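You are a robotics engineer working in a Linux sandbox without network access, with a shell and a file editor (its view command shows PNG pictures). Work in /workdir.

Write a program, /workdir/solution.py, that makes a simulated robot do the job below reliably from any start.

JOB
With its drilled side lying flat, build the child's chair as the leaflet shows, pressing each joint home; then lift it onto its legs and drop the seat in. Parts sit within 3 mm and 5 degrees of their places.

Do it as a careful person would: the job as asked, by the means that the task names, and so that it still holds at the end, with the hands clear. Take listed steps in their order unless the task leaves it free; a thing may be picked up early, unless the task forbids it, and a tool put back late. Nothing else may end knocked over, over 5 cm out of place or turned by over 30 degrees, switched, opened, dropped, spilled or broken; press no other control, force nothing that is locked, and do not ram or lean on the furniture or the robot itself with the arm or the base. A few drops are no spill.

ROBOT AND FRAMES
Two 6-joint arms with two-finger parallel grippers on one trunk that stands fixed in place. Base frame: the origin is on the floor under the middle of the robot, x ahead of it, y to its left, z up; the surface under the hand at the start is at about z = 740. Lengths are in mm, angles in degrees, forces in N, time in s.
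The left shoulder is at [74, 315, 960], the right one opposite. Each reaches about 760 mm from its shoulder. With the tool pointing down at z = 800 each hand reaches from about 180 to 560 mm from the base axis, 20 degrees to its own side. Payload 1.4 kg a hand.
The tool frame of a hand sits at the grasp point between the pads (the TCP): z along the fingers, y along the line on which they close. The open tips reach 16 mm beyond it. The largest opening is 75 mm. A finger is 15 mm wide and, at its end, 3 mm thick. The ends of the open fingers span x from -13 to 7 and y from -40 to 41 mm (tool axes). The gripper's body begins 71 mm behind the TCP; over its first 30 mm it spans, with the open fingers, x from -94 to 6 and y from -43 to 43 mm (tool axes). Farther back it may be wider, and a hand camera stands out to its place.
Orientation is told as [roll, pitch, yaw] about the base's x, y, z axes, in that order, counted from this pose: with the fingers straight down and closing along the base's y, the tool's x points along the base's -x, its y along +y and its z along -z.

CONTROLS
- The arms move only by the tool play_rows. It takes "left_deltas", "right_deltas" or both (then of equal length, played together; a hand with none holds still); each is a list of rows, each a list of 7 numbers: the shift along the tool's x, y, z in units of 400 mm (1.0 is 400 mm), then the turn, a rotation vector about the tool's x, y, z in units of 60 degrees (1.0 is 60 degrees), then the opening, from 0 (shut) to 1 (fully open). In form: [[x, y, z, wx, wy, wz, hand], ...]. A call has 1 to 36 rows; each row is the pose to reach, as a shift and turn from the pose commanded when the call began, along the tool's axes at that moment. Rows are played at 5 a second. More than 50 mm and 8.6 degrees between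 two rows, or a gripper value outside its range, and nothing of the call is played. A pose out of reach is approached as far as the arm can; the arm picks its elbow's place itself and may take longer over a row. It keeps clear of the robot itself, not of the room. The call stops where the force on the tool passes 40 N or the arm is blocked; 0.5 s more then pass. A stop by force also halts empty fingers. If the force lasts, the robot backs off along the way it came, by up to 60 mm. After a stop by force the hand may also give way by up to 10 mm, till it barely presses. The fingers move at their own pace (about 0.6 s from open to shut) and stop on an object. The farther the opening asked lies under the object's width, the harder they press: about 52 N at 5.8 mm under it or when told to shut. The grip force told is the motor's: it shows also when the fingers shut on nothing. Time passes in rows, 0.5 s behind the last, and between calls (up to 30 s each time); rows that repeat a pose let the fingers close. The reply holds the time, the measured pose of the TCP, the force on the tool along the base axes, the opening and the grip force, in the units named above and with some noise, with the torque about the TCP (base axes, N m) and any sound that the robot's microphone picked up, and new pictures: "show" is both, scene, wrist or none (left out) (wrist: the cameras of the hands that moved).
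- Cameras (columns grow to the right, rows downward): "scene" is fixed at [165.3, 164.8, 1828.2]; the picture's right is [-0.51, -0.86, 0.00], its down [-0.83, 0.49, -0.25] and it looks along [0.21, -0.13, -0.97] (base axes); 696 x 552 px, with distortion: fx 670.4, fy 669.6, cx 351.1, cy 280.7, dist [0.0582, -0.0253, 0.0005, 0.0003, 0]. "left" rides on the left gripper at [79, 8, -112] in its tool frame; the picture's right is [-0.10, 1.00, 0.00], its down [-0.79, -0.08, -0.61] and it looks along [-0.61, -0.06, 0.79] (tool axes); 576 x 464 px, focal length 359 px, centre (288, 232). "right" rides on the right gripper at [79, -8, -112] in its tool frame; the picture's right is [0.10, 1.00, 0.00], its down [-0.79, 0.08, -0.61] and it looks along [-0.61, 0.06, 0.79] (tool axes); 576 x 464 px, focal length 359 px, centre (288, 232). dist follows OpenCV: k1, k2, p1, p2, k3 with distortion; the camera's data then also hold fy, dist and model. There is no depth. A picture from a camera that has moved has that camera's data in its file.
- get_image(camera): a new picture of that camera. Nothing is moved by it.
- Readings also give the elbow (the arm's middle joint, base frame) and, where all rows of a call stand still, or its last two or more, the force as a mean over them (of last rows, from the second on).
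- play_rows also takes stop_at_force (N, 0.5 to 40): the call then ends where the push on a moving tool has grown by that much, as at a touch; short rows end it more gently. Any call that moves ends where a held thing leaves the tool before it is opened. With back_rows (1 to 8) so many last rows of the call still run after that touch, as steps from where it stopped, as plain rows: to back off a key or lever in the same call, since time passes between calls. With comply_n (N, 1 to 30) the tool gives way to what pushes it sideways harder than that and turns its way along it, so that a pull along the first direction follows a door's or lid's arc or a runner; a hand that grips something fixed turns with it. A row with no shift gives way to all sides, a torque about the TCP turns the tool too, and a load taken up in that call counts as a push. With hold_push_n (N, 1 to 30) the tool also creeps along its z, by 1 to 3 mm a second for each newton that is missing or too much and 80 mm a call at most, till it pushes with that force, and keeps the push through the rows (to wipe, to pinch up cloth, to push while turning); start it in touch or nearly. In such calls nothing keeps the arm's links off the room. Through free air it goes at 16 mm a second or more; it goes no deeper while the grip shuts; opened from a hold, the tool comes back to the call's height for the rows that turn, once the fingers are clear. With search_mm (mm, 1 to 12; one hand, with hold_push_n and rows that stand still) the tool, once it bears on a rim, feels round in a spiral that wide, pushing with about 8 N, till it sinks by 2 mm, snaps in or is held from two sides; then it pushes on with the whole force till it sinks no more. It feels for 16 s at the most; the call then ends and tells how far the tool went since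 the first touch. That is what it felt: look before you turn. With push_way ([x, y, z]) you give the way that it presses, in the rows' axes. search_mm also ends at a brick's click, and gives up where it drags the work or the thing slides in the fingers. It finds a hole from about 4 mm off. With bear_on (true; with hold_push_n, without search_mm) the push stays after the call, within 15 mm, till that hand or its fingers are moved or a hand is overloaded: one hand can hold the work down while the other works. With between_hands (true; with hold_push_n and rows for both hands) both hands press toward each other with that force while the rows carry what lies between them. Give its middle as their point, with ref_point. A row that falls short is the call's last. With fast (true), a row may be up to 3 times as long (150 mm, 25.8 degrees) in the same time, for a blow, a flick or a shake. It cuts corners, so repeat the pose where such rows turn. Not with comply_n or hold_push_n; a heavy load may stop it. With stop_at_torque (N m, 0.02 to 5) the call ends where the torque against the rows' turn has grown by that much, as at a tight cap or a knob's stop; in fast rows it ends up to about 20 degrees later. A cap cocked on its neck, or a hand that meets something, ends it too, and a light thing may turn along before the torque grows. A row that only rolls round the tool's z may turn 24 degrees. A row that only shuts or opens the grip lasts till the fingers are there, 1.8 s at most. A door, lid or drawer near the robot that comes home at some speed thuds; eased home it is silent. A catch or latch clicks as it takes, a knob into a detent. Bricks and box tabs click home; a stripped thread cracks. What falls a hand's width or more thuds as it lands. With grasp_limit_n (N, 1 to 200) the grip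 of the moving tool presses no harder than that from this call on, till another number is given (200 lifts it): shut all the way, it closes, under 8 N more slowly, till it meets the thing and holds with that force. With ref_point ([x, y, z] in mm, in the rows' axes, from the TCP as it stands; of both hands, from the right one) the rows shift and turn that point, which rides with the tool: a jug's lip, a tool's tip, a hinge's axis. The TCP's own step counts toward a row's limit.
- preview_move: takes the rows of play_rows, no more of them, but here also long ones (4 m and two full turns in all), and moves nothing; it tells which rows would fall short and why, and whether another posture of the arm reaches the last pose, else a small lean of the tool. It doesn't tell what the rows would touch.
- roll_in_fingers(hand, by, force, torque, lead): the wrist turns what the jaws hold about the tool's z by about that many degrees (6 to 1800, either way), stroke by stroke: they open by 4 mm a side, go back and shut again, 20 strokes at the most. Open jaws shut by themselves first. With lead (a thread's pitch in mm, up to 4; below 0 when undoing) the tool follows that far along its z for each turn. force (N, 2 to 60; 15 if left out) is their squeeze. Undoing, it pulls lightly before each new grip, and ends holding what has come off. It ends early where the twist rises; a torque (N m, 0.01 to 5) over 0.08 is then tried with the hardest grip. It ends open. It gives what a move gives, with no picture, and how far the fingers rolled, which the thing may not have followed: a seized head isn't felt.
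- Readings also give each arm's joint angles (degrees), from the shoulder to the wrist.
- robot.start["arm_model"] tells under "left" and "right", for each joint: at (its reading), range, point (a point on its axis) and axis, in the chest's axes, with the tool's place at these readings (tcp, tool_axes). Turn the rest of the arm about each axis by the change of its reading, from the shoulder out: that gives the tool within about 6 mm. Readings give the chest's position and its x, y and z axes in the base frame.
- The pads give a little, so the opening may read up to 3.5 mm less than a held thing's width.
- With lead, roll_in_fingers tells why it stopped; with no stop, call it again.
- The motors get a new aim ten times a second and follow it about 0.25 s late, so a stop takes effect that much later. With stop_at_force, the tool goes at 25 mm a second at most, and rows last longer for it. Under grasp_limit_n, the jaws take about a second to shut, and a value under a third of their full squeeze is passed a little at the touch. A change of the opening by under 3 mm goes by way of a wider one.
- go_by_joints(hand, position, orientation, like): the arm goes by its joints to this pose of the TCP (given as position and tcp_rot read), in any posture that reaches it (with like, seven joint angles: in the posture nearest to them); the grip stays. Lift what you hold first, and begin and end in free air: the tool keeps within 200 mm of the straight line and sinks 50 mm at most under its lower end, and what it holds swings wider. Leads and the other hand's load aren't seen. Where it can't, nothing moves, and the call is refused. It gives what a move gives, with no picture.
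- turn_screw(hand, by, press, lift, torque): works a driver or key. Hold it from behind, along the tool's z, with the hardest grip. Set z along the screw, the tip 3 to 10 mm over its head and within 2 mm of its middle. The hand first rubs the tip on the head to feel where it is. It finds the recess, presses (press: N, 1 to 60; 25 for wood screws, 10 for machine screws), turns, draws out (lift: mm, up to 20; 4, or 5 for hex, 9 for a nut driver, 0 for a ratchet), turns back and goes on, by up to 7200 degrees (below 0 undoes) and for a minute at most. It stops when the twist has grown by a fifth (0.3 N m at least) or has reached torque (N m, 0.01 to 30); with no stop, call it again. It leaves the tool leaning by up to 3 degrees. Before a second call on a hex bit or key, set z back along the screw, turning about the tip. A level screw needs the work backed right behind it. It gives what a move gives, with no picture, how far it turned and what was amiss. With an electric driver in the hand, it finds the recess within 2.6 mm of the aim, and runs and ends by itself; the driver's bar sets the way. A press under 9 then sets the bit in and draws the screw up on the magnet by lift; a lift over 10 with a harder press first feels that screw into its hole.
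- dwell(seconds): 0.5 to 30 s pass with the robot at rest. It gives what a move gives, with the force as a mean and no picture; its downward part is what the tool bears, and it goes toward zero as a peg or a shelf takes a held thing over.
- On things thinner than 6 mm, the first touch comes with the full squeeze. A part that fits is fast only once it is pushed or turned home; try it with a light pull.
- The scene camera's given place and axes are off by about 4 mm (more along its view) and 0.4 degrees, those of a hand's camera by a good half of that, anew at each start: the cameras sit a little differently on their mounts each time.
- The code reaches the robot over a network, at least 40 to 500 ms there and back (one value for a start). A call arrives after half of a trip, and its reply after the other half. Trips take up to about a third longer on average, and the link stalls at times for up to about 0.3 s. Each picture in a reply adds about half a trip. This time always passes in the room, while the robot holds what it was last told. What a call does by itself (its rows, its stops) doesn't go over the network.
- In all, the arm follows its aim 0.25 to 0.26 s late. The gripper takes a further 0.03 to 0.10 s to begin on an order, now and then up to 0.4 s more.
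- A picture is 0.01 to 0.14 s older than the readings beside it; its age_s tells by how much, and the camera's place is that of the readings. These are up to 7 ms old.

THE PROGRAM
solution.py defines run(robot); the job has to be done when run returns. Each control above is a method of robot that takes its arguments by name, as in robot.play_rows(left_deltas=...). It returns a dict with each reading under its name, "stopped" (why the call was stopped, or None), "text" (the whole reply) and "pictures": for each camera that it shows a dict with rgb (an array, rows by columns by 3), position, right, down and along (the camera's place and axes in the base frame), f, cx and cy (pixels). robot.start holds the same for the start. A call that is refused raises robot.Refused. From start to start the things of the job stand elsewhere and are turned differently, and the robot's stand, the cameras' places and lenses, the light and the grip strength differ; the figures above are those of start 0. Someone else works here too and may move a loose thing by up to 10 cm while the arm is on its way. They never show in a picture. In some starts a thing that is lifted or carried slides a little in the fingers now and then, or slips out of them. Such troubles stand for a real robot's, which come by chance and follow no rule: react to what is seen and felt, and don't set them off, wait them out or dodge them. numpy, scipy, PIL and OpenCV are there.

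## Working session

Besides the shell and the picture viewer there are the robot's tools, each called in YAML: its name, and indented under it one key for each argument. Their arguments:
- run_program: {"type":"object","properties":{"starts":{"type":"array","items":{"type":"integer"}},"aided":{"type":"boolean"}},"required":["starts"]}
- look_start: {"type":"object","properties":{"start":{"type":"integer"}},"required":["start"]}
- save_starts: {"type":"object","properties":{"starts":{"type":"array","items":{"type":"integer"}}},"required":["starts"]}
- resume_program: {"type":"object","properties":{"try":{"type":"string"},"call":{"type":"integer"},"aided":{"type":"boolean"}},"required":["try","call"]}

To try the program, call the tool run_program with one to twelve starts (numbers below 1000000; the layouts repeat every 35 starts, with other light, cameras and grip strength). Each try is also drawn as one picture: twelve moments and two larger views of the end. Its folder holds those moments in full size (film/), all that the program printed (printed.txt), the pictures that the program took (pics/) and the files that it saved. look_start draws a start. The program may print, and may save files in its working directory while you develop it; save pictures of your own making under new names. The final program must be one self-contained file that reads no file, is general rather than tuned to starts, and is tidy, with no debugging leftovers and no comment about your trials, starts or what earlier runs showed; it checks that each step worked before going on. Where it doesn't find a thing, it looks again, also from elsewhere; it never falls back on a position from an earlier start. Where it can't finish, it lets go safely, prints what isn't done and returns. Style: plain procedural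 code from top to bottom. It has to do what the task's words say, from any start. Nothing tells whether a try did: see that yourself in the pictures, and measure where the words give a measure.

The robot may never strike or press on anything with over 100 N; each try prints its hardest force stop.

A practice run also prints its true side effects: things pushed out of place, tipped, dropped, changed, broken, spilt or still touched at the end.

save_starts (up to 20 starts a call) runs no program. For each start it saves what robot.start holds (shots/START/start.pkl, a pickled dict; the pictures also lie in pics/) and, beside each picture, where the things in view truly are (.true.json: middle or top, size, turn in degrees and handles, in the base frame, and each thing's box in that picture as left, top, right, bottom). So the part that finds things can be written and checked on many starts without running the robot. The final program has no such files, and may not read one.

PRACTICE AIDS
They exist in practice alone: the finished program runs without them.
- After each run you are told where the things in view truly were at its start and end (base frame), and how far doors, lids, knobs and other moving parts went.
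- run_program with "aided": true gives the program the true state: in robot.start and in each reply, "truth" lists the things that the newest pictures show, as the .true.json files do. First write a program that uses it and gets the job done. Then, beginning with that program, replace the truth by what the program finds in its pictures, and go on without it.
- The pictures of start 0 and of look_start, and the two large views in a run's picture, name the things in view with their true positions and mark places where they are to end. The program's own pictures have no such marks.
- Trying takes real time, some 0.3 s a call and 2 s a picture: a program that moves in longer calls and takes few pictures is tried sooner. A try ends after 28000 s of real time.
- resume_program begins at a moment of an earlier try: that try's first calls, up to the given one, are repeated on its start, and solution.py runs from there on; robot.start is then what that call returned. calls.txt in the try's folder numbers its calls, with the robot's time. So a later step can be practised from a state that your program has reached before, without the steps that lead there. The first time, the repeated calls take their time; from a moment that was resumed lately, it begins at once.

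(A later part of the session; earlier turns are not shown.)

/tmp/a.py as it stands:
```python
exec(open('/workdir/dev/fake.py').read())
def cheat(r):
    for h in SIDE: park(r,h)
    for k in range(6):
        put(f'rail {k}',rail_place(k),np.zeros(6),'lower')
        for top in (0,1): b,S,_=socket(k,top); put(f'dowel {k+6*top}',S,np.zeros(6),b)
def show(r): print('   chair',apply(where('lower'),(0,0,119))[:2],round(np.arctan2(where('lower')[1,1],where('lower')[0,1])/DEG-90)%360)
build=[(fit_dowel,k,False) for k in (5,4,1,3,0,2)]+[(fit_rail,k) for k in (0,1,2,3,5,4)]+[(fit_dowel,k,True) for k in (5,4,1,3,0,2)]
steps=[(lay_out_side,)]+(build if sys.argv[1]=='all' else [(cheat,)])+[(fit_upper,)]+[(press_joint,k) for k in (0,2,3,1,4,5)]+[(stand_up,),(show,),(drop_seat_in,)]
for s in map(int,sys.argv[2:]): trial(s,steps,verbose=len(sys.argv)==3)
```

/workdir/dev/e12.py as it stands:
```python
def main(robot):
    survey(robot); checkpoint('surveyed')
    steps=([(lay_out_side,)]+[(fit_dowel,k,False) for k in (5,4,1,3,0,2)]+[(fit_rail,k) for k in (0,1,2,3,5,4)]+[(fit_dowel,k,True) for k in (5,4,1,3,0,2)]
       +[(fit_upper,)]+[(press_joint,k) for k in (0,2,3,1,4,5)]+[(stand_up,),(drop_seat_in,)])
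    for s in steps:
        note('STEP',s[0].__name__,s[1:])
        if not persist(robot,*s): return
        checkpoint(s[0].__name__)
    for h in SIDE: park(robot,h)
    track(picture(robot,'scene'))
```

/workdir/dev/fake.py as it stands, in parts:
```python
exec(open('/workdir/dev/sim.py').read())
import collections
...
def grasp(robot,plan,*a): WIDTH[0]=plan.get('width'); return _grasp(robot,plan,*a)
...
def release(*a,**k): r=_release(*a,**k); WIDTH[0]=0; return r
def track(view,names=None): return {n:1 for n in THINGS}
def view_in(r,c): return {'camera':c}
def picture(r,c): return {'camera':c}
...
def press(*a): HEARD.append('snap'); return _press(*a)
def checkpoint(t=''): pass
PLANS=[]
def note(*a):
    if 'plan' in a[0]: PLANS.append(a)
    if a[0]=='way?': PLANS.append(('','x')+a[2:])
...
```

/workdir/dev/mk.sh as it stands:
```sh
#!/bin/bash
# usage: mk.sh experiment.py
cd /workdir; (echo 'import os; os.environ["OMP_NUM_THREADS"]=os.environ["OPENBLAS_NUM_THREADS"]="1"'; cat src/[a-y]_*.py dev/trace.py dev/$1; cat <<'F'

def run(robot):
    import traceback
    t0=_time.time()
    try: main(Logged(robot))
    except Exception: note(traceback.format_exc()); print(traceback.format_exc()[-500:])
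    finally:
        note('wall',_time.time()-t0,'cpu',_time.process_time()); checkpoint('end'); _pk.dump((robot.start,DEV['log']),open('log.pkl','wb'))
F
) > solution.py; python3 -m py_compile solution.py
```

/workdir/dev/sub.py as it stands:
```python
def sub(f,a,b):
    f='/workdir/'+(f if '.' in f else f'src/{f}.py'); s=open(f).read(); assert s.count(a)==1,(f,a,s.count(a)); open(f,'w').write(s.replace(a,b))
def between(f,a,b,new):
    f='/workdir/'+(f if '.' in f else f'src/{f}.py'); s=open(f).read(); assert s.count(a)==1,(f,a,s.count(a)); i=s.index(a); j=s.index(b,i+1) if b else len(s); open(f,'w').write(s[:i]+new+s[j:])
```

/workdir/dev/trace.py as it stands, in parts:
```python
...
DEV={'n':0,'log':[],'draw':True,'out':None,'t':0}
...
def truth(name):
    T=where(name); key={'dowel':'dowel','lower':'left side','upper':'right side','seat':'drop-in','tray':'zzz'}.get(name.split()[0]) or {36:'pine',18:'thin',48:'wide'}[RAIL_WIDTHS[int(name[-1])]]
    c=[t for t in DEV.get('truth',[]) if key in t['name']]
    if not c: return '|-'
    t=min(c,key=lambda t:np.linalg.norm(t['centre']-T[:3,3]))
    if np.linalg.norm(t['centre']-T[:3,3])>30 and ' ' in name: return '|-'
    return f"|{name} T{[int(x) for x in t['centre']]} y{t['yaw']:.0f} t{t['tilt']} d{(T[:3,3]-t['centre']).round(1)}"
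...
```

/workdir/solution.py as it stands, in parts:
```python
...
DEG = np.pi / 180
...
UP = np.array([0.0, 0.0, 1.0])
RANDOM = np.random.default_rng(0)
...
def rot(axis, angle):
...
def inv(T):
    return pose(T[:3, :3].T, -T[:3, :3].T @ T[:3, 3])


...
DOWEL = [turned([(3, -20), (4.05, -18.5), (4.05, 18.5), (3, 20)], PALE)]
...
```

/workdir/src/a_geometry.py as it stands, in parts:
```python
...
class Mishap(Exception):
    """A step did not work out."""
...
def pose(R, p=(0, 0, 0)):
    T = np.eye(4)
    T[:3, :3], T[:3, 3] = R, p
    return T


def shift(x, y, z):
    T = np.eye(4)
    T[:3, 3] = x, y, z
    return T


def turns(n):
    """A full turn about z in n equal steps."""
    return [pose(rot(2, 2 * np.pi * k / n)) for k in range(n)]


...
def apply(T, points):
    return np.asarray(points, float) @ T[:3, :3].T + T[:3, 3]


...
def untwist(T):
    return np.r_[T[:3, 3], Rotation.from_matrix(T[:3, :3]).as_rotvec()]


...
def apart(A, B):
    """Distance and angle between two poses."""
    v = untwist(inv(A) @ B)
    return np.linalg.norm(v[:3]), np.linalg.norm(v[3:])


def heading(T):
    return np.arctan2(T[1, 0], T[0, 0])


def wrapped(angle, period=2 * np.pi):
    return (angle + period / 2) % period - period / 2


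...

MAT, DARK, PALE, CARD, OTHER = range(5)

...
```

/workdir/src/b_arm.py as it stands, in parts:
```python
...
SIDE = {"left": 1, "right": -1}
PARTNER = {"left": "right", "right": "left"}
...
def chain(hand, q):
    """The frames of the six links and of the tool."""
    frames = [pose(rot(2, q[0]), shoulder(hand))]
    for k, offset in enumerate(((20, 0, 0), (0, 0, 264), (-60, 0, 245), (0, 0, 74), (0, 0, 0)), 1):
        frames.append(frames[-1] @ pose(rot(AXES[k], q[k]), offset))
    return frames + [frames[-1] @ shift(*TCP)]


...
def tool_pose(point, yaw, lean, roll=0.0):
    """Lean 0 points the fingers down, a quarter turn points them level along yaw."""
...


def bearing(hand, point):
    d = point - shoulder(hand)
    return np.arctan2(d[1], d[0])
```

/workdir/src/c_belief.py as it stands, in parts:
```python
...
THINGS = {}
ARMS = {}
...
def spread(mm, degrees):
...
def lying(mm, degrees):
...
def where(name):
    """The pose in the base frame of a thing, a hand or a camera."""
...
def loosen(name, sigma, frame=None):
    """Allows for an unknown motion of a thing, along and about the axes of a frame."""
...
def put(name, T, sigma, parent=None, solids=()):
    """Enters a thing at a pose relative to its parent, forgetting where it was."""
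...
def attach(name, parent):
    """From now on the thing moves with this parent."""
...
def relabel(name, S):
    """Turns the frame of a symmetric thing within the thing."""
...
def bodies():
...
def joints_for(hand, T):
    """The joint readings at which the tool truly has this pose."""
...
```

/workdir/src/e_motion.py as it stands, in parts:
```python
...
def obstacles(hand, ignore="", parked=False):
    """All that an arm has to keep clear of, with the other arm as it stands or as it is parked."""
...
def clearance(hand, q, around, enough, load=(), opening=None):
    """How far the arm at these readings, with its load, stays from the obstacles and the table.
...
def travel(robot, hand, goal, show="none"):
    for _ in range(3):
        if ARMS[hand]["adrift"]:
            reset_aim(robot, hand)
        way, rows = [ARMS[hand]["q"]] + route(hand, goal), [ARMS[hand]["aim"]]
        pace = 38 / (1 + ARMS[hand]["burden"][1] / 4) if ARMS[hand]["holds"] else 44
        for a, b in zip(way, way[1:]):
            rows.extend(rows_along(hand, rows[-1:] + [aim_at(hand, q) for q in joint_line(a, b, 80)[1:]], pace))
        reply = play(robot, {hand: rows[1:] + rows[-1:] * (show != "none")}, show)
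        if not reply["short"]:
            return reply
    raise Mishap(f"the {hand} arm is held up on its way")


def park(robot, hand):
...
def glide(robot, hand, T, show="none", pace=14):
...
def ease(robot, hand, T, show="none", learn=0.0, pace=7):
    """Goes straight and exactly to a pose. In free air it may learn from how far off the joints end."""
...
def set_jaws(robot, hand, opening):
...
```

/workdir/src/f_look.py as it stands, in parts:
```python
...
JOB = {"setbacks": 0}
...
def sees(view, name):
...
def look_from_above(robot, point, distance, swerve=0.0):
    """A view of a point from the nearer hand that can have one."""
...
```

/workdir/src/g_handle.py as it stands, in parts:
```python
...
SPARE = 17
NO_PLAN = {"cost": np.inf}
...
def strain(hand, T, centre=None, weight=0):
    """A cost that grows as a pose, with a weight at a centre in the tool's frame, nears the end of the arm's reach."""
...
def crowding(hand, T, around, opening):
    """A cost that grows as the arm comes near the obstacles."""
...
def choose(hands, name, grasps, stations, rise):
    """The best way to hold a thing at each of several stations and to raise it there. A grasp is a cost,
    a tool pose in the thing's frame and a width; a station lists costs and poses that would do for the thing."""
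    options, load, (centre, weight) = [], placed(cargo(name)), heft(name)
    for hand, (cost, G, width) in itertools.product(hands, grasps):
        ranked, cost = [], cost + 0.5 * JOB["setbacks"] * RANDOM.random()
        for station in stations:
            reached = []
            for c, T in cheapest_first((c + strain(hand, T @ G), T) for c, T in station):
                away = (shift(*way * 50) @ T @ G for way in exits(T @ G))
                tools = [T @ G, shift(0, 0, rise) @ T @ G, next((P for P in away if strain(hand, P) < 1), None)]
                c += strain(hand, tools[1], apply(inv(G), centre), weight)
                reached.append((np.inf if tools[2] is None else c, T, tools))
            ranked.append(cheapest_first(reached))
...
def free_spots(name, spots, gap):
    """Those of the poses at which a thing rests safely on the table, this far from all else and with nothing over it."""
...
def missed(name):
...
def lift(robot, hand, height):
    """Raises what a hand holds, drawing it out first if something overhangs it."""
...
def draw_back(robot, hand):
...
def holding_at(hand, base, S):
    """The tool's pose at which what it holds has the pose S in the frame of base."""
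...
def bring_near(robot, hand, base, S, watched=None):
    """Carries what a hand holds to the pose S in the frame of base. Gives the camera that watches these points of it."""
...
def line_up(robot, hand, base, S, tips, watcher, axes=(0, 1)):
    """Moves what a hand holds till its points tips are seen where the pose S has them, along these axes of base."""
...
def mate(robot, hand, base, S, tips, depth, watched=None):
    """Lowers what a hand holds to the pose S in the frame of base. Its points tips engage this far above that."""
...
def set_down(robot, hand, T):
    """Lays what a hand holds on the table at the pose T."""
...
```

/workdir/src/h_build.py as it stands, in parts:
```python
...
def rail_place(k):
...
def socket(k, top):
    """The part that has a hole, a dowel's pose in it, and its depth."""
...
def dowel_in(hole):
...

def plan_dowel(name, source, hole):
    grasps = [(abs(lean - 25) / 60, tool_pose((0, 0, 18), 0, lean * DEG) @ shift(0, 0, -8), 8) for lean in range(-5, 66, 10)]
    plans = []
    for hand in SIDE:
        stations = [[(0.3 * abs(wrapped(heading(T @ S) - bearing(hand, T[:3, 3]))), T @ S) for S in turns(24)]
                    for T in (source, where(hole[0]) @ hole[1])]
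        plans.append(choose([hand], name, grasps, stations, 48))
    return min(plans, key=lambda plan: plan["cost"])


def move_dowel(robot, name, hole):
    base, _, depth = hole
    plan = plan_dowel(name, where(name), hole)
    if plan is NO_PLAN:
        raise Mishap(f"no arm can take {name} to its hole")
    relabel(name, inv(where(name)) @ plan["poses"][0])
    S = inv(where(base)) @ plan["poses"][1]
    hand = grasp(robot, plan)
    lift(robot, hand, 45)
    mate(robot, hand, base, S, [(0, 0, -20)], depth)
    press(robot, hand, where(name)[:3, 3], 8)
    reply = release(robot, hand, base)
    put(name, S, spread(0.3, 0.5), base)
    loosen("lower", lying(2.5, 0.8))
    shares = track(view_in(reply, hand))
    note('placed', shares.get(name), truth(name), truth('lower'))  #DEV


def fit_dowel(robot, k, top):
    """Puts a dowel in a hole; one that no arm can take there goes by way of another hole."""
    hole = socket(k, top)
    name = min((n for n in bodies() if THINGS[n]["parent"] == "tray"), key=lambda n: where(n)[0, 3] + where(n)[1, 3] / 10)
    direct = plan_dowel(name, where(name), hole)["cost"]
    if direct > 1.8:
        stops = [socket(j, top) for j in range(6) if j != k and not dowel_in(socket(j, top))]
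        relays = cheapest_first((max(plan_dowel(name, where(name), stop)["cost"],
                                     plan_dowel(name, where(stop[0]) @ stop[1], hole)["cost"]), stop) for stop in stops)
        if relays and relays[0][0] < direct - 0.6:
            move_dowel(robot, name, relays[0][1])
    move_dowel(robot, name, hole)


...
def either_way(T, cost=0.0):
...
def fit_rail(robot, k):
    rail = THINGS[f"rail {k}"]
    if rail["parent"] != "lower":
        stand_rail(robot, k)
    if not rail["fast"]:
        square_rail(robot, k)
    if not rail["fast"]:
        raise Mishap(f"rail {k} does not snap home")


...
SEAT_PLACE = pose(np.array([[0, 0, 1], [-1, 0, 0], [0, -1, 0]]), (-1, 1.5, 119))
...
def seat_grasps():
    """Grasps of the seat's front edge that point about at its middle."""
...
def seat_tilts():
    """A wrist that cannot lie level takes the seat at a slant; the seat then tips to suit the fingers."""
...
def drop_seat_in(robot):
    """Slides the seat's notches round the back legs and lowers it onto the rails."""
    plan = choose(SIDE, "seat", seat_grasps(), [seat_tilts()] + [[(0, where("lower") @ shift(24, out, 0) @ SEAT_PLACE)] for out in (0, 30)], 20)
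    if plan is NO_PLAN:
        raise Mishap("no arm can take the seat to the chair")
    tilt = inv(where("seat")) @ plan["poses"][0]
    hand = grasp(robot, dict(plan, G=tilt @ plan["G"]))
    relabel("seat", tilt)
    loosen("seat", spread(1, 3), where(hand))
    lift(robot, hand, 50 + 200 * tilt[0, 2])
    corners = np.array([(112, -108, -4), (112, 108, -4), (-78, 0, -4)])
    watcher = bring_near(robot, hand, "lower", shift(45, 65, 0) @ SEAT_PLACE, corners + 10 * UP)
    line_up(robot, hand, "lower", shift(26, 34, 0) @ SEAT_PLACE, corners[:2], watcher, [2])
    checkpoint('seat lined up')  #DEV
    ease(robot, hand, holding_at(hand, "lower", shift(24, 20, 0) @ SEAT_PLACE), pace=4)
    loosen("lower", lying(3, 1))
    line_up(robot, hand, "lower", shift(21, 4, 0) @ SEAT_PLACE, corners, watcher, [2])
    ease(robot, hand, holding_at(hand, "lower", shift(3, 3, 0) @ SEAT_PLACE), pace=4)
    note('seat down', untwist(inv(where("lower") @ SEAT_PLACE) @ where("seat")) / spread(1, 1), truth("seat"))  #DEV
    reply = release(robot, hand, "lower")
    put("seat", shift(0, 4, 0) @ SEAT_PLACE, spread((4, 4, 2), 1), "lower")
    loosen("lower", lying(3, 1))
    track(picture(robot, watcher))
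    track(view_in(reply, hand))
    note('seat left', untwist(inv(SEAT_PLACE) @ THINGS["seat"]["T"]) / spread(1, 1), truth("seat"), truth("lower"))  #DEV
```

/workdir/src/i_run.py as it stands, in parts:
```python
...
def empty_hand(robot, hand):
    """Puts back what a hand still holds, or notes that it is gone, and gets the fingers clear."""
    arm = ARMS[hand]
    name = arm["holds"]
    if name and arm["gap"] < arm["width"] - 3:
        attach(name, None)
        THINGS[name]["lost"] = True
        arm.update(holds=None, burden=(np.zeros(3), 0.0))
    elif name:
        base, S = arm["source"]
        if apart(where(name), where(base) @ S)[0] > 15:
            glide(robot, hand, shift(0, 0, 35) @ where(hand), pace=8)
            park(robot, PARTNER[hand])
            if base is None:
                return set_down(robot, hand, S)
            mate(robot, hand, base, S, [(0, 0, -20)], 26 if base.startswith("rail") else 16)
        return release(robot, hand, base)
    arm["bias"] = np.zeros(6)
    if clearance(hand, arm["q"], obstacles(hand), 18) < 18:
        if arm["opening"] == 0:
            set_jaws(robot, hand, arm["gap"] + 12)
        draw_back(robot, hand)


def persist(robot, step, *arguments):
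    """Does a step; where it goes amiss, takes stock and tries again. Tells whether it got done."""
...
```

```bash
cd /workdir; cat > /tmp/p.py <<'E'
import sys; sys.path.insert(0,'/workdir/dev')
from sub import *
between('h_build','def plan_dowel(','def move_dowel(','''def dowel_grasps(source):
    """Grasps near the top of a dowel, and the poses that it may be taken to have. Of a lying one, x points down."""
    if source[2, 2] > 0.7:
        return ([(abs(lean - 25) / 60, tool_pose((0, 0, 18), 0, lean * DEG) @ shift(0, 0, -8), 8) for lean in range(-5, 66, 10)],
                [source @ S for S in turns(24)])
    tools = [tool_pose((0, 0, 0), 0, lean * DEG) for lean in range(45, 96, 10)]
    level = pose(rot(2, np.arctan2(source[1, 2], source[0, 2])) @ rot(1, np.pi / 2), source[:3, 3])
    return [(0, shift(*(2.5, 0, 12) - apply(G, (7, 0, 16))) @ G, 8) for G in tools], [level, level @ pose(rot(0, np.pi))]


def plan_dowel(name, source, hole):
    grasps, sources = dowel_grasps(source)
    plans = []
    for hand in SIDE:
        stations = [[(0.3 * abs(wrapped(heading(T) - bearing(hand, T[:3, 3]))) * T[2, 2], T) for T in poses]
                    for poses in (sources, [where(hole[0]) @ hole[1] @ S for S in turns(24)])]
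        plans.append(choose([hand], name, grasps, stations, 48))
    return min(plans, key=lambda plan: plan["cost"])


''')
between('h_build','''    shares = track(view_in(reply, hand))
    note('placed\'''','''    direct = plan_dowel''','''    share = track(view_in(reply, hand)).get(name, 1)
    note('placed', share, truth(name), truth('lower'))  #DEV
    if share < 0.3 and track(look_from_above(robot, where(name)[:3, 3], 200, 0.6)).get(name, 1) < 0.3:
        attach(name, None)
        raise missed(name)


def fit_dowel(robot, k, top):
    """Puts a dowel in a hole; one that no arm can take there goes by way of another hole."""
    hole = socket(k, top)
    if dowel_in(hole):
        return
    spare = [name for name in bodies() if THINGS[name]["solids"] is DOWEL and THINGS[name]["parent"] in ("tray", None)]
    if not spare:
        raise Mishap("a dowel is missing")
    name = min(spare, key=lambda name: (THINGS[name]["parent"] == "tray", where(name)[0, 3] + where(name)[1, 3] / 10))
''')
sub('h_build','''    if not rail["fast"]:
        raise Mishap(f"rail {k} does not snap home")
''','''    if not rail["fast"] and not (JOB["setbacks"] and any(in_place(f"rail {k}", S) for _, S in either_way(rail_place(k)))):
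        raise Mishap(f"rail {k} does not snap home")
''')
sub('h_build','''def fit_rail(robot, k):''','''def in_place(name, S):
    distance, angle = apart(where(name), where("lower") @ S)
    return distance < 1.8 and angle < 2.5 * DEG


def fit_rail(robot, k):''')
sub('h_build','''    now = where("upper")
''','''    now = where("upper")
    if THINGS["upper"]["parent"] == "lower":
        return
''')
between('h_build','def drop_seat_in(',None,'''def lower_seat(robot):
    """Slides the seat's notches round the back legs and lowers it onto the rails."""
    plan = choose(SIDE, "seat", seat_grasps(), [seat_tilts()] + [[(0, where("lower") @ shift(24, out, 0) @ SEAT_PLACE)] for out in (0, 30)], 20)
    if plan is NO_PLAN:
        raise Mishap("no arm can take the seat to the chair")
    tilt = inv(where("seat")) @ plan["poses"][0]
    hand = grasp(robot, dict(plan, G=tilt @ plan["G"]))
    relabel("seat", tilt)
    loosen("seat", spread(1, 3), where(hand))
    lift(robot, hand, 50 + 200 * tilt[0, 2])
    corners = np.array([(112, -108, -4), (112, 108, -4), (-78, 0, -4)])
    watcher = bring_near(robot, hand, "lower", shift(45, 65, 0) @ SEAT_PLACE, corners + 10 * UP)
    line_up(robot, hand, "lower", shift(26, 34, 0) @ SEAT_PLACE, corners[:2], watcher, [2])
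    checkpoint('seat lined up')  #DEV
    ease(robot, hand, holding_at(hand, "lower", shift(24, 20, 0) @ SEAT_PLACE), pace=4)
    loosen("lower", lying(3, 1))
    line_up(robot, hand, "lower", shift(21, 4, 0) @ SEAT_PLACE, corners, watcher, [2])
    ease(robot, hand, holding_at(hand, "lower", shift(3, 3, 0) @ SEAT_PLACE), pace=4)
    note('seat down', untwist(inv(where("lower") @ SEAT_PLACE) @ where("seat")) / spread(1, 1), truth("seat"))  #DEV
    checkpoint('seat down')  #DEV
    reply = release(robot, hand, "lower", 8)
    put("seat", shift(0, 4, 0) @ SEAT_PLACE, spread((4, 4, 2), 1), "lower")
    loosen("lower", lying(3, 1))
    track(picture(robot, watcher))
    track(view_in(reply, hand))
    note('seat left', untwist(inv(SEAT_PLACE) @ THINGS["seat"]["T"]) / spread(1, 1), truth("seat"), truth("lower"))  #DEV


def push_seat_home(robot):
    """The fingers draw the seat forward as they leave; their tips push it back against the legs."""
    def tips(out):
        reach = max(G[0, :3] @ (x, 0, 16) for x in (-4, 7))
        return where("lower") @ SEAT_PLACE @ shift(-9 - reach - out, 0, 1) @ G

    plan = choose(SIDE, "seat", seat_grasps(), [[(0, where("lower") @ shift(0, 40, 0) @ SEAT_PLACE)]], 0)
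    if plan is NO_PLAN:
        raise Mishap("no arm can push the seat home")
    hand, G = plan["hand"], plan["G"]
    ARMS[hand]["opening"] = 4
    track(view_in(travel(robot, hand, joints_for(hand, tips(28)), "wrist"), hand))
    ease(robot, hand, tips(-3), pace=4)
    reply = glide(robot, hand, tips(30), "wrist")
    put("seat", SEAT_PLACE, spread((3, 3, 2), 1), "lower")
    loosen("lower", lying(2, 0.6))
    track(view_in(reply, hand))


def drop_seat_in(robot):
    if THINGS["seat"]["parent"] != "lower" or THINGS["seat"]["T"][0, 3] > 3:
        lower_seat(robot)
    for _ in range(3):
        push_seat_home(robot)
        seen = sees(picture(robot, "scene"), "seat")
        note('seat pushed', seen, untwist(inv(SEAT_PLACE) @ THINGS["seat"]["T"]) / spread(1, 1), truth("seat"), truth("lower"))  #DEV
        if seen and in_place("seat", SEAT_PLACE):
            return
    raise Mishap("the seat does not lie in its place")


''')
sub('g_handle','def release(robot, hand, onto):','def release(robot, hand, onto, spare=SPARE + 1):')
sub('g_handle','arm["width"] + SPARE + 1)','arm["width"] + spare)')
between('i_run','def empty_hand(','def persist(','''def reachable(hand, poses):
    """The first of these poses to which a hand can take what it holds."""
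    around = obstacles(hand, parked=True)
    for T in poses:
        tools = [holding_at(hand, None, shift(0, 0, z) @ T) for z in (0, 45)]
        if all(strain(hand, P) < 1 and crowding(hand, P, around, ARMS[hand]["gap"] + SPARE) < np.inf for P in tools):
            return T
    raise Mishap(f"the {hand} hand finds no place for what it holds")


def put_back(robot, hand):
    """Returns what a hand holds to where it came from, or lays it near there."""
    name, (base, S) = ARMS[hand]["holds"], ARMS[hand]["source"]
    if apart(where(name), where(base) @ S)[0] < 15:
        release(robot, hand, base)
        return
    glide(robot, hand, shift(0, 0, 35) @ where(hand), pace=8)
    park(robot, PARTNER[hand])
    if base is None:
        spots = (shift(x, y, 0) @ pose(rot(2, yaw) @ S[:3, :3], S[:3, 3])
                 for x, y, yaw in RANDOM.normal(size=(600, 3)) * np.linspace((10, 10, 0.1), (200, 200, 2), 600))
        set_down(robot, hand, S if name == "seat" else reachable(hand, itertools.chain([S], free_spots(name, spots, 15))))
        return
    if THINGS[name]["solids"] is DOWEL:
        S = inv(where(base)) @ reachable(hand, (where(base) @ S @ turn for turn in turns(24)))
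    mate(robot, hand, base, S, [(0, 0, -20)], 26 if base.startswith("rail") else 16)
    release(robot, hand, base)


def empty_hand(robot, hand):
    """Puts back what a hand still holds, or notes that it is gone, and gets the fingers clear."""
    arm = ARMS[hand]
    if arm["holds"] and arm["gap"] < arm["width"] - 3:
        attach(arm["holds"], None)
        THINGS[arm["holds"]]["lost"] = True
        arm.update(holds=None, burden=(np.zeros(3), 0.0))
    if arm["holds"]:
        put_back(robot, hand)
    arm["bias"] = np.zeros(6)
    if clearance(hand, arm["q"], obstacles(hand), 18) < 18:
        if arm["opening"] == 0:
            set_jaws(robot, hand, arm["gap"] + 12)
        draw_back(robot, hand)


''')
sub('i_run','range(3)','range(5)')
sub('dev/fake.py','def checkpoint','import types; FAKE=types.SimpleNamespace(Refused=KeyError)\ndef checkpoint')
E
python3 /tmp/p.py; python3 /tmp/a.py end 32
```

```text
   chair [510. 320.] 90
32 [510. 439.] ok 157s sim 345 lR1.0 uL1.1 jL0.2 jL0.2 jR0.2 jR0.2 jR0.4 jR0.5 xL1.2 xR2.4 lL0.3 xL1.2 lL1.2 sR1.2
   plan lower right 0.9996214555659535 [ 0.  0. -1.] [-28. -23.  11.] [ 46.  50.  84.  44.  -4. -47.] [ 44.  64.  58.  57.  -4. -44.]
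   plan upper left 1.1458318065896609 [-0. -0. -1.] [-28. -18.  10.] [-43.  30.  64.  63.  25.  42.] [ -1.  35. 113.  29.  33.  88.]
   plan joint left 0.18748394524204454 25.0
   plan joint left 0.18633231299858238 25.0
   plan joint right 0.18633231299858238 25.0
   plan joint right 0.18640990308853983 25.0
   plan joint right 0.3608652381980153 35.0
   plan joint right 0.5353981633974483 45.0
    x left 1.176824903499465 [-1. -0. -0.] [-27.  96. 119.] [ -1.  18.  89.  71. -21. -92.] [-21.  45.  94.  72.  64. -54.]
    x right 2.422732324114558 [ 0.  0. -1.] [-28. -34. 238.] [ 38.  66.  65. -43. -81. -91.] [ 37.  23.  66.  75. -23. -54.]
   plan lower left 0.34255960525719537 [ 0. -1. -1.] [-28. -34. 238.] [-46.  29.  69.  48.  -1.  -8.] [-44.  31.  65.  59.  26.  41.]
    x left 1.1704589529159408 [-1. -0. -0.] [-27.  96. 119.] [ -1.  18.  89.  71. -21. -92.] [-21.  45.  94.  72.  64. -54.]
   plan lower left 1.1704589529159408 [-1. -0. -0.] [-27.  96. 119.] [ -1.  19.  96.  63. -21. -92.] [-21.  51.  95.  66.  64. -54.]
   plan seat right 1.1909956379394468 [ 1.  0. -0.] [-103.  -35.   -5.] [-15.  38. 117. -13. -33.  74.] [ 68.  52.  67.   0.  38. 118.] [ 71.  49.  72.  -0.  41. 121.]
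```

```bash
cd /workdir; pkill -f /tmp/a.py; dev/mk.sh e12.py
```

```text
(no output)
```

run_program:
  starts: [32,16,0,7]
  aided: true

```text
start 32: the program ran to its end; ended at 1570 s after 514 calls; force stops 0; side effects: none; picture: runs/022_start32/film.png
truly, at the start (base frame, mm): left side frame middle [456.0, 8.0, 749.0], turned -96.0 degrees; chair dowel middle [499.0, 378.0, 765.0], turned -90.0 degrees; chair dowel middle [499.0, 346.0, 765.0], turned -90.0 degrees; chair dowel middle [499.0, 314.0, 765.0], turned -90.0 degrees; chair dowel middle [499.0, 282.0, 765.0], turned -90.0 degrees; chair dowel middle [544.0, 378.0, 765.0], turned -90.0 degrees; chair dowel middle [544.0, 346.0, 765.0], turned -90.0 degrees; chair dowel middle [544.0, 314.0, 765.0], turned -90.0 degrees; chair dowel middle [544.0, 282.0, 765.0], turned -90.0 degrees; chair dowel middle [589.0, 378.0, 765.0], turned -90.0 degrees; chair dowel middle [589.0, 346.0, 765.0], turned -90.0 degrees; chair dowel middle [589.0, 314.0, 765.0], turned -90.0 degrees; chair dowel middle [589.0, 282.0, 765.0], turned -90.0 degrees; drop-in seat middle [625.0, -280.0, 797.0], turned -90.0 degrees; pine seat rail middle [383.0, -155.0, 758.0], turned -90.0 degrees; pine seat rail middle [333.0, -193.0, 758.0], turned -90.0 degrees
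truly, at the end (base frame, mm): left side frame middle [561.0, 440.0, 940.0], turned -13.0 degrees; drop-in seat middle [531.0, 326.0, 928.0], turned -103.0 degrees; thin stretcher middle [440.0, 347.0, 825.0], turned 167.0 degrees; thin stretcher middle [626.0, 302.0, 825.0], turned -13.0 degrees; wide back rail middle [627.0, 302.0, 1108.0], turned 167.0 degrees; wide back rail middle [627.0, 302.0, 1025.0], turned -13.0 degrees; right side frame middle [506.0, 208.0, 940.0], turned -13.0 degrees

start 16: the program ran to its end; ended at 926 s after 299 calls; force stops 0; side effects: none; picture: runs/022_start16/film.png
truly, at the start (base frame, mm): left side frame middle [492.0, 56.0, 749.0], turned -92.0 degrees; chair dowel middle [549.0, 428.0, 765.0], turned -90.0 degrees; chair dowel middle [549.0, 396.0, 765.0], turned -90.0 degrees; chair dowel middle [549.0, 364.0, 765.0], turned -90.0 degrees; chair dowel middle [549.0, 332.0, 765.0], turned -90.0 degrees; chair dowel middle [594.0, 428.0, 765.0], turned -90.0 degrees; chair dowel middle [594.0, 396.0, 765.0], turned -90.0 degrees; chair dowel middle [594.0, 364.0, 765.0], turned -90.0 degrees; chair dowel middle [594.0, 332.0, 765.0], turned -90.0 degrees; chair dowel middle [639.0, 428.0, 765.0], turned -90.0 degrees; chair dowel middle [639.0, 396.0, 765.0], turned -90.0 degrees; chair dowel middle [639.0, 364.0, 765.0], turned -90.0 degrees; chair dowel middle [639.0, 332.0, 765.0], turned -90.0 degrees; drop-in seat middle [675.0, -230.0, 797.0], turned -90.0 degrees; pine seat rail middle [416.0, -108.0, 758.0], turned -91.0 degrees; pine seat rail middle [414.0, -153.0, 758.0], turned -90.0 degrees
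truly, at the end (base frame, mm): left side frame middle [361.0, 60.0, 749.0], turned -93.0 degrees; chair dowel middle [241.0, -29.0, 764.0], turned -169.0 degrees; chair dowel middle [440.0, -41.0, 764.0], turned -138.0 degrees; chair dowel middle [523.0, -45.0, 764.0], turned -130.0 degrees; chair dowel middle [594.0, 428.0, 765.0], turned -90.0 degrees; chair dowel middle [594.0, 396.0, 765.0], turned -90.0 degrees; chair dowel middle [639.0, 428.0, 765.0], turned -90.0 degrees; chair dowel middle [639.0, 396.0, 765.0], turned -90.0 degrees; chair dowel middle [639.0, 364.0, 765.0], turned -90.0 degrees; chair dowel middle [639.0, 332.0, 765.0], turned -90.0 degrees; drop-in seat middle [675.0, -230.0, 797.0], turned -90.0 degrees; pine seat rail middle [327.0, -34.0, 868.0], turned 87.0 degrees; pine seat rail middle [339.0, 158.0, 868.0], turned 87.0 degrees; thin stretcher middle [254.0, -32.0, 868.0], turned 85.0 degrees; thin stretcher middle [252.0, 163.0, 868.0], turned 87.0 degrees; wide back rail middle [428.0, -307.0, 764.0], turned -86.0 degrees
Setback: rail 3 does not snap home.
Setback: rail 3 is not where it was.
Setback: rail 3 is not where it was.
Setback: rail 3 does not snap home.
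Setback: rail 3 is not where it was.

start 0: the program ran to its end; ended at 1806 s after 512 calls; force stops 0; side effects: none; picture: runs/022_start0/film.png
truly, at the start (base frame, mm): left side frame middle [422.0, 3.0, 749.0], turned -87.0 degrees; chair dowel middle [449.0, 378.0, 765.0], turned -90.0 degrees; chair dowel middle [449.0, 346.0, 765.0], turned -90.0 degrees; chair dowel middle [449.0, 314.0, 765.0], turned -90.0 degrees; chair dowel middle [449.0, 282.0, 765.0], turned -90.0 degrees; chair dowel middle [494.0, 378.0, 765.0], turned -90.0 degrees; chair dowel middle [494.0, 346.0, 765.0], turned -90.0 degrees; chair dowel middle [494.0, 314.0, 765.0], turned -90.0 degrees; chair dowel middle [494.0, 282.0, 765.0], turned -90.0 degrees; chair dowel middle [539.0, 378.0, 765.0], turned -90.0 degrees; chair dowel middle [539.0, 346.0, 765.0], turned -90.0 degrees; chair dowel middle [539.0, 314.0, 765.0], turned -90.0 degrees; chair dowel middle [539.0, 282.0, 765.0], turned -90.0 degrees; drop-in seat middle [575.0, -280.0, 797.0], turned -90.0 degrees; pine seat rail middle [303.0, -159.0, 758.0], turned -93.0 degrees; pine seat rail middle [302.0, -206.0, 758.0], turned -87.0 degrees
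truly, at the end (base frame, mm): left side frame middle [332.0, -14.0, 749.0], turned -21.0 degrees; drop-in seat middle [575.0, -280.0, 797.0], turned -90.0 degrees; pine seat rail middle [411.0, -75.0, 868.0], turned 159.0 degrees; pine seat rail middle [232.0, -5.0, 868.0], turned -22.0 degrees; thin stretcher middle [200.0, -86.0, 868.0], turned 158.0 degrees; thin stretcher middle [379.0, -156.0, 868.0], turned 158.0 degrees; wide back rail middle [482.0, 108.0, 868.0], turned 158.0 degrees; wide back rail middle [452.0, 31.0, 868.0], turned 158.0 degrees; right side frame middle [332.0, -14.0, 987.0], turned -21.0 degrees
Setback: rail 3 is not where it was.
Setback: lower is not where it was.
Setback: lower is not where it was.
Setback: lower is not where it was.
Setback: lower is not where it was.
Setback: lower is not where it was.

start 7: the program ran to its end; ended at 2002 s after 591 calls; force stops 2, the hardest at 40 N; side effects: chair right is still touched; picture: runs/022_start7/film.png
truly, at the start (base frame, mm): left side frame middle [417.0, -89.0, 749.0], turned -87.0 degrees; chair dowel middle [449.0, 278.0, 765.0], turned -90.0 degrees; chair dowel middle [449.0, 246.0, 765.0], turned -90.0 degrees; chair dowel middle [449.0, 214.0, 765.0], turned -90.0 degrees; chair dowel middle [449.0, 182.0, 765.0], turned -90.0 degrees; chair dowel middle [494.0, 278.0, 765.0], turned -90.0 degrees; chair dowel middle [494.0, 246.0, 765.0], turned -90.0 degrees; chair dowel middle [494.0, 214.0, 765.0], turned -90.0 degrees; chair dowel middle [494.0, 182.0, 765.0], turned -90.0 degrees; chair dowel middle [539.0, 278.0, 765.0], turned -90.0 degrees; chair dowel middle [539.0, 246.0, 765.0], turned -90.0 degrees; chair dowel middle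 [539.0, 214.0, 765.0], turned -90.0 degrees; chair dowel middle [539.0, 182.0, 765.0], turned -90.0 degrees; drop-in seat middle [575.0, -380.0, 797.0], turned -90.0 degrees; pine seat rail middle [333.0, -262.0, 758.0], turned -88.0 degrees; pine seat rail middle [315.0, -312.0, 758.0], turned -90.0 degrees
truly, at the end (base frame, mm): left side frame middle [519.0, 348.0, 943.0], turned -16.0 degrees; chair dowel middle [556.0, 112.0, 1037.0], turned -29.0 degrees; chair dowel middle [559.0, 116.0, 1119.0], turned -28.0 degrees; chair dowel middle [367.0, 159.0, 929.0], turned -19.0 degrees; chair dowel middle [548.0, 104.0, 837.0], turned -18.0 degrees; drop-in seat middle [575.0, -380.0, 797.0], turned -90.0 degrees; pine seat rail middle [579.0, 207.0, 919.0], turned 164.0 degrees; pine seat rail middle [394.0, 258.0, 924.0], turned -16.0 degrees; thin stretcher middle [575.0, 203.0, 832.0], turned 164.0 degrees; thin stretcher middle [390.0, 255.0, 837.0], turned 164.0 degrees; wide back rail middle [587.0, 215.0, 1114.0], turned 164.0 degrees; wide back rail middle [583.0, 212.0, 1032.0], turned 164.0 degrees; right side frame middle [456.0, 119.0, 956.0], turned -16.0 degrees; chair leaflet middle [743.0, 3.0, 873.0], turned -91.0 degrees
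Setback: the right arm is held up on its way.
Setback: the right arm is held up on its way.
Setback: the right arm is held up on its way.
Setback: lower is not where it was.
Setback: the right arm is held up on its way.
```

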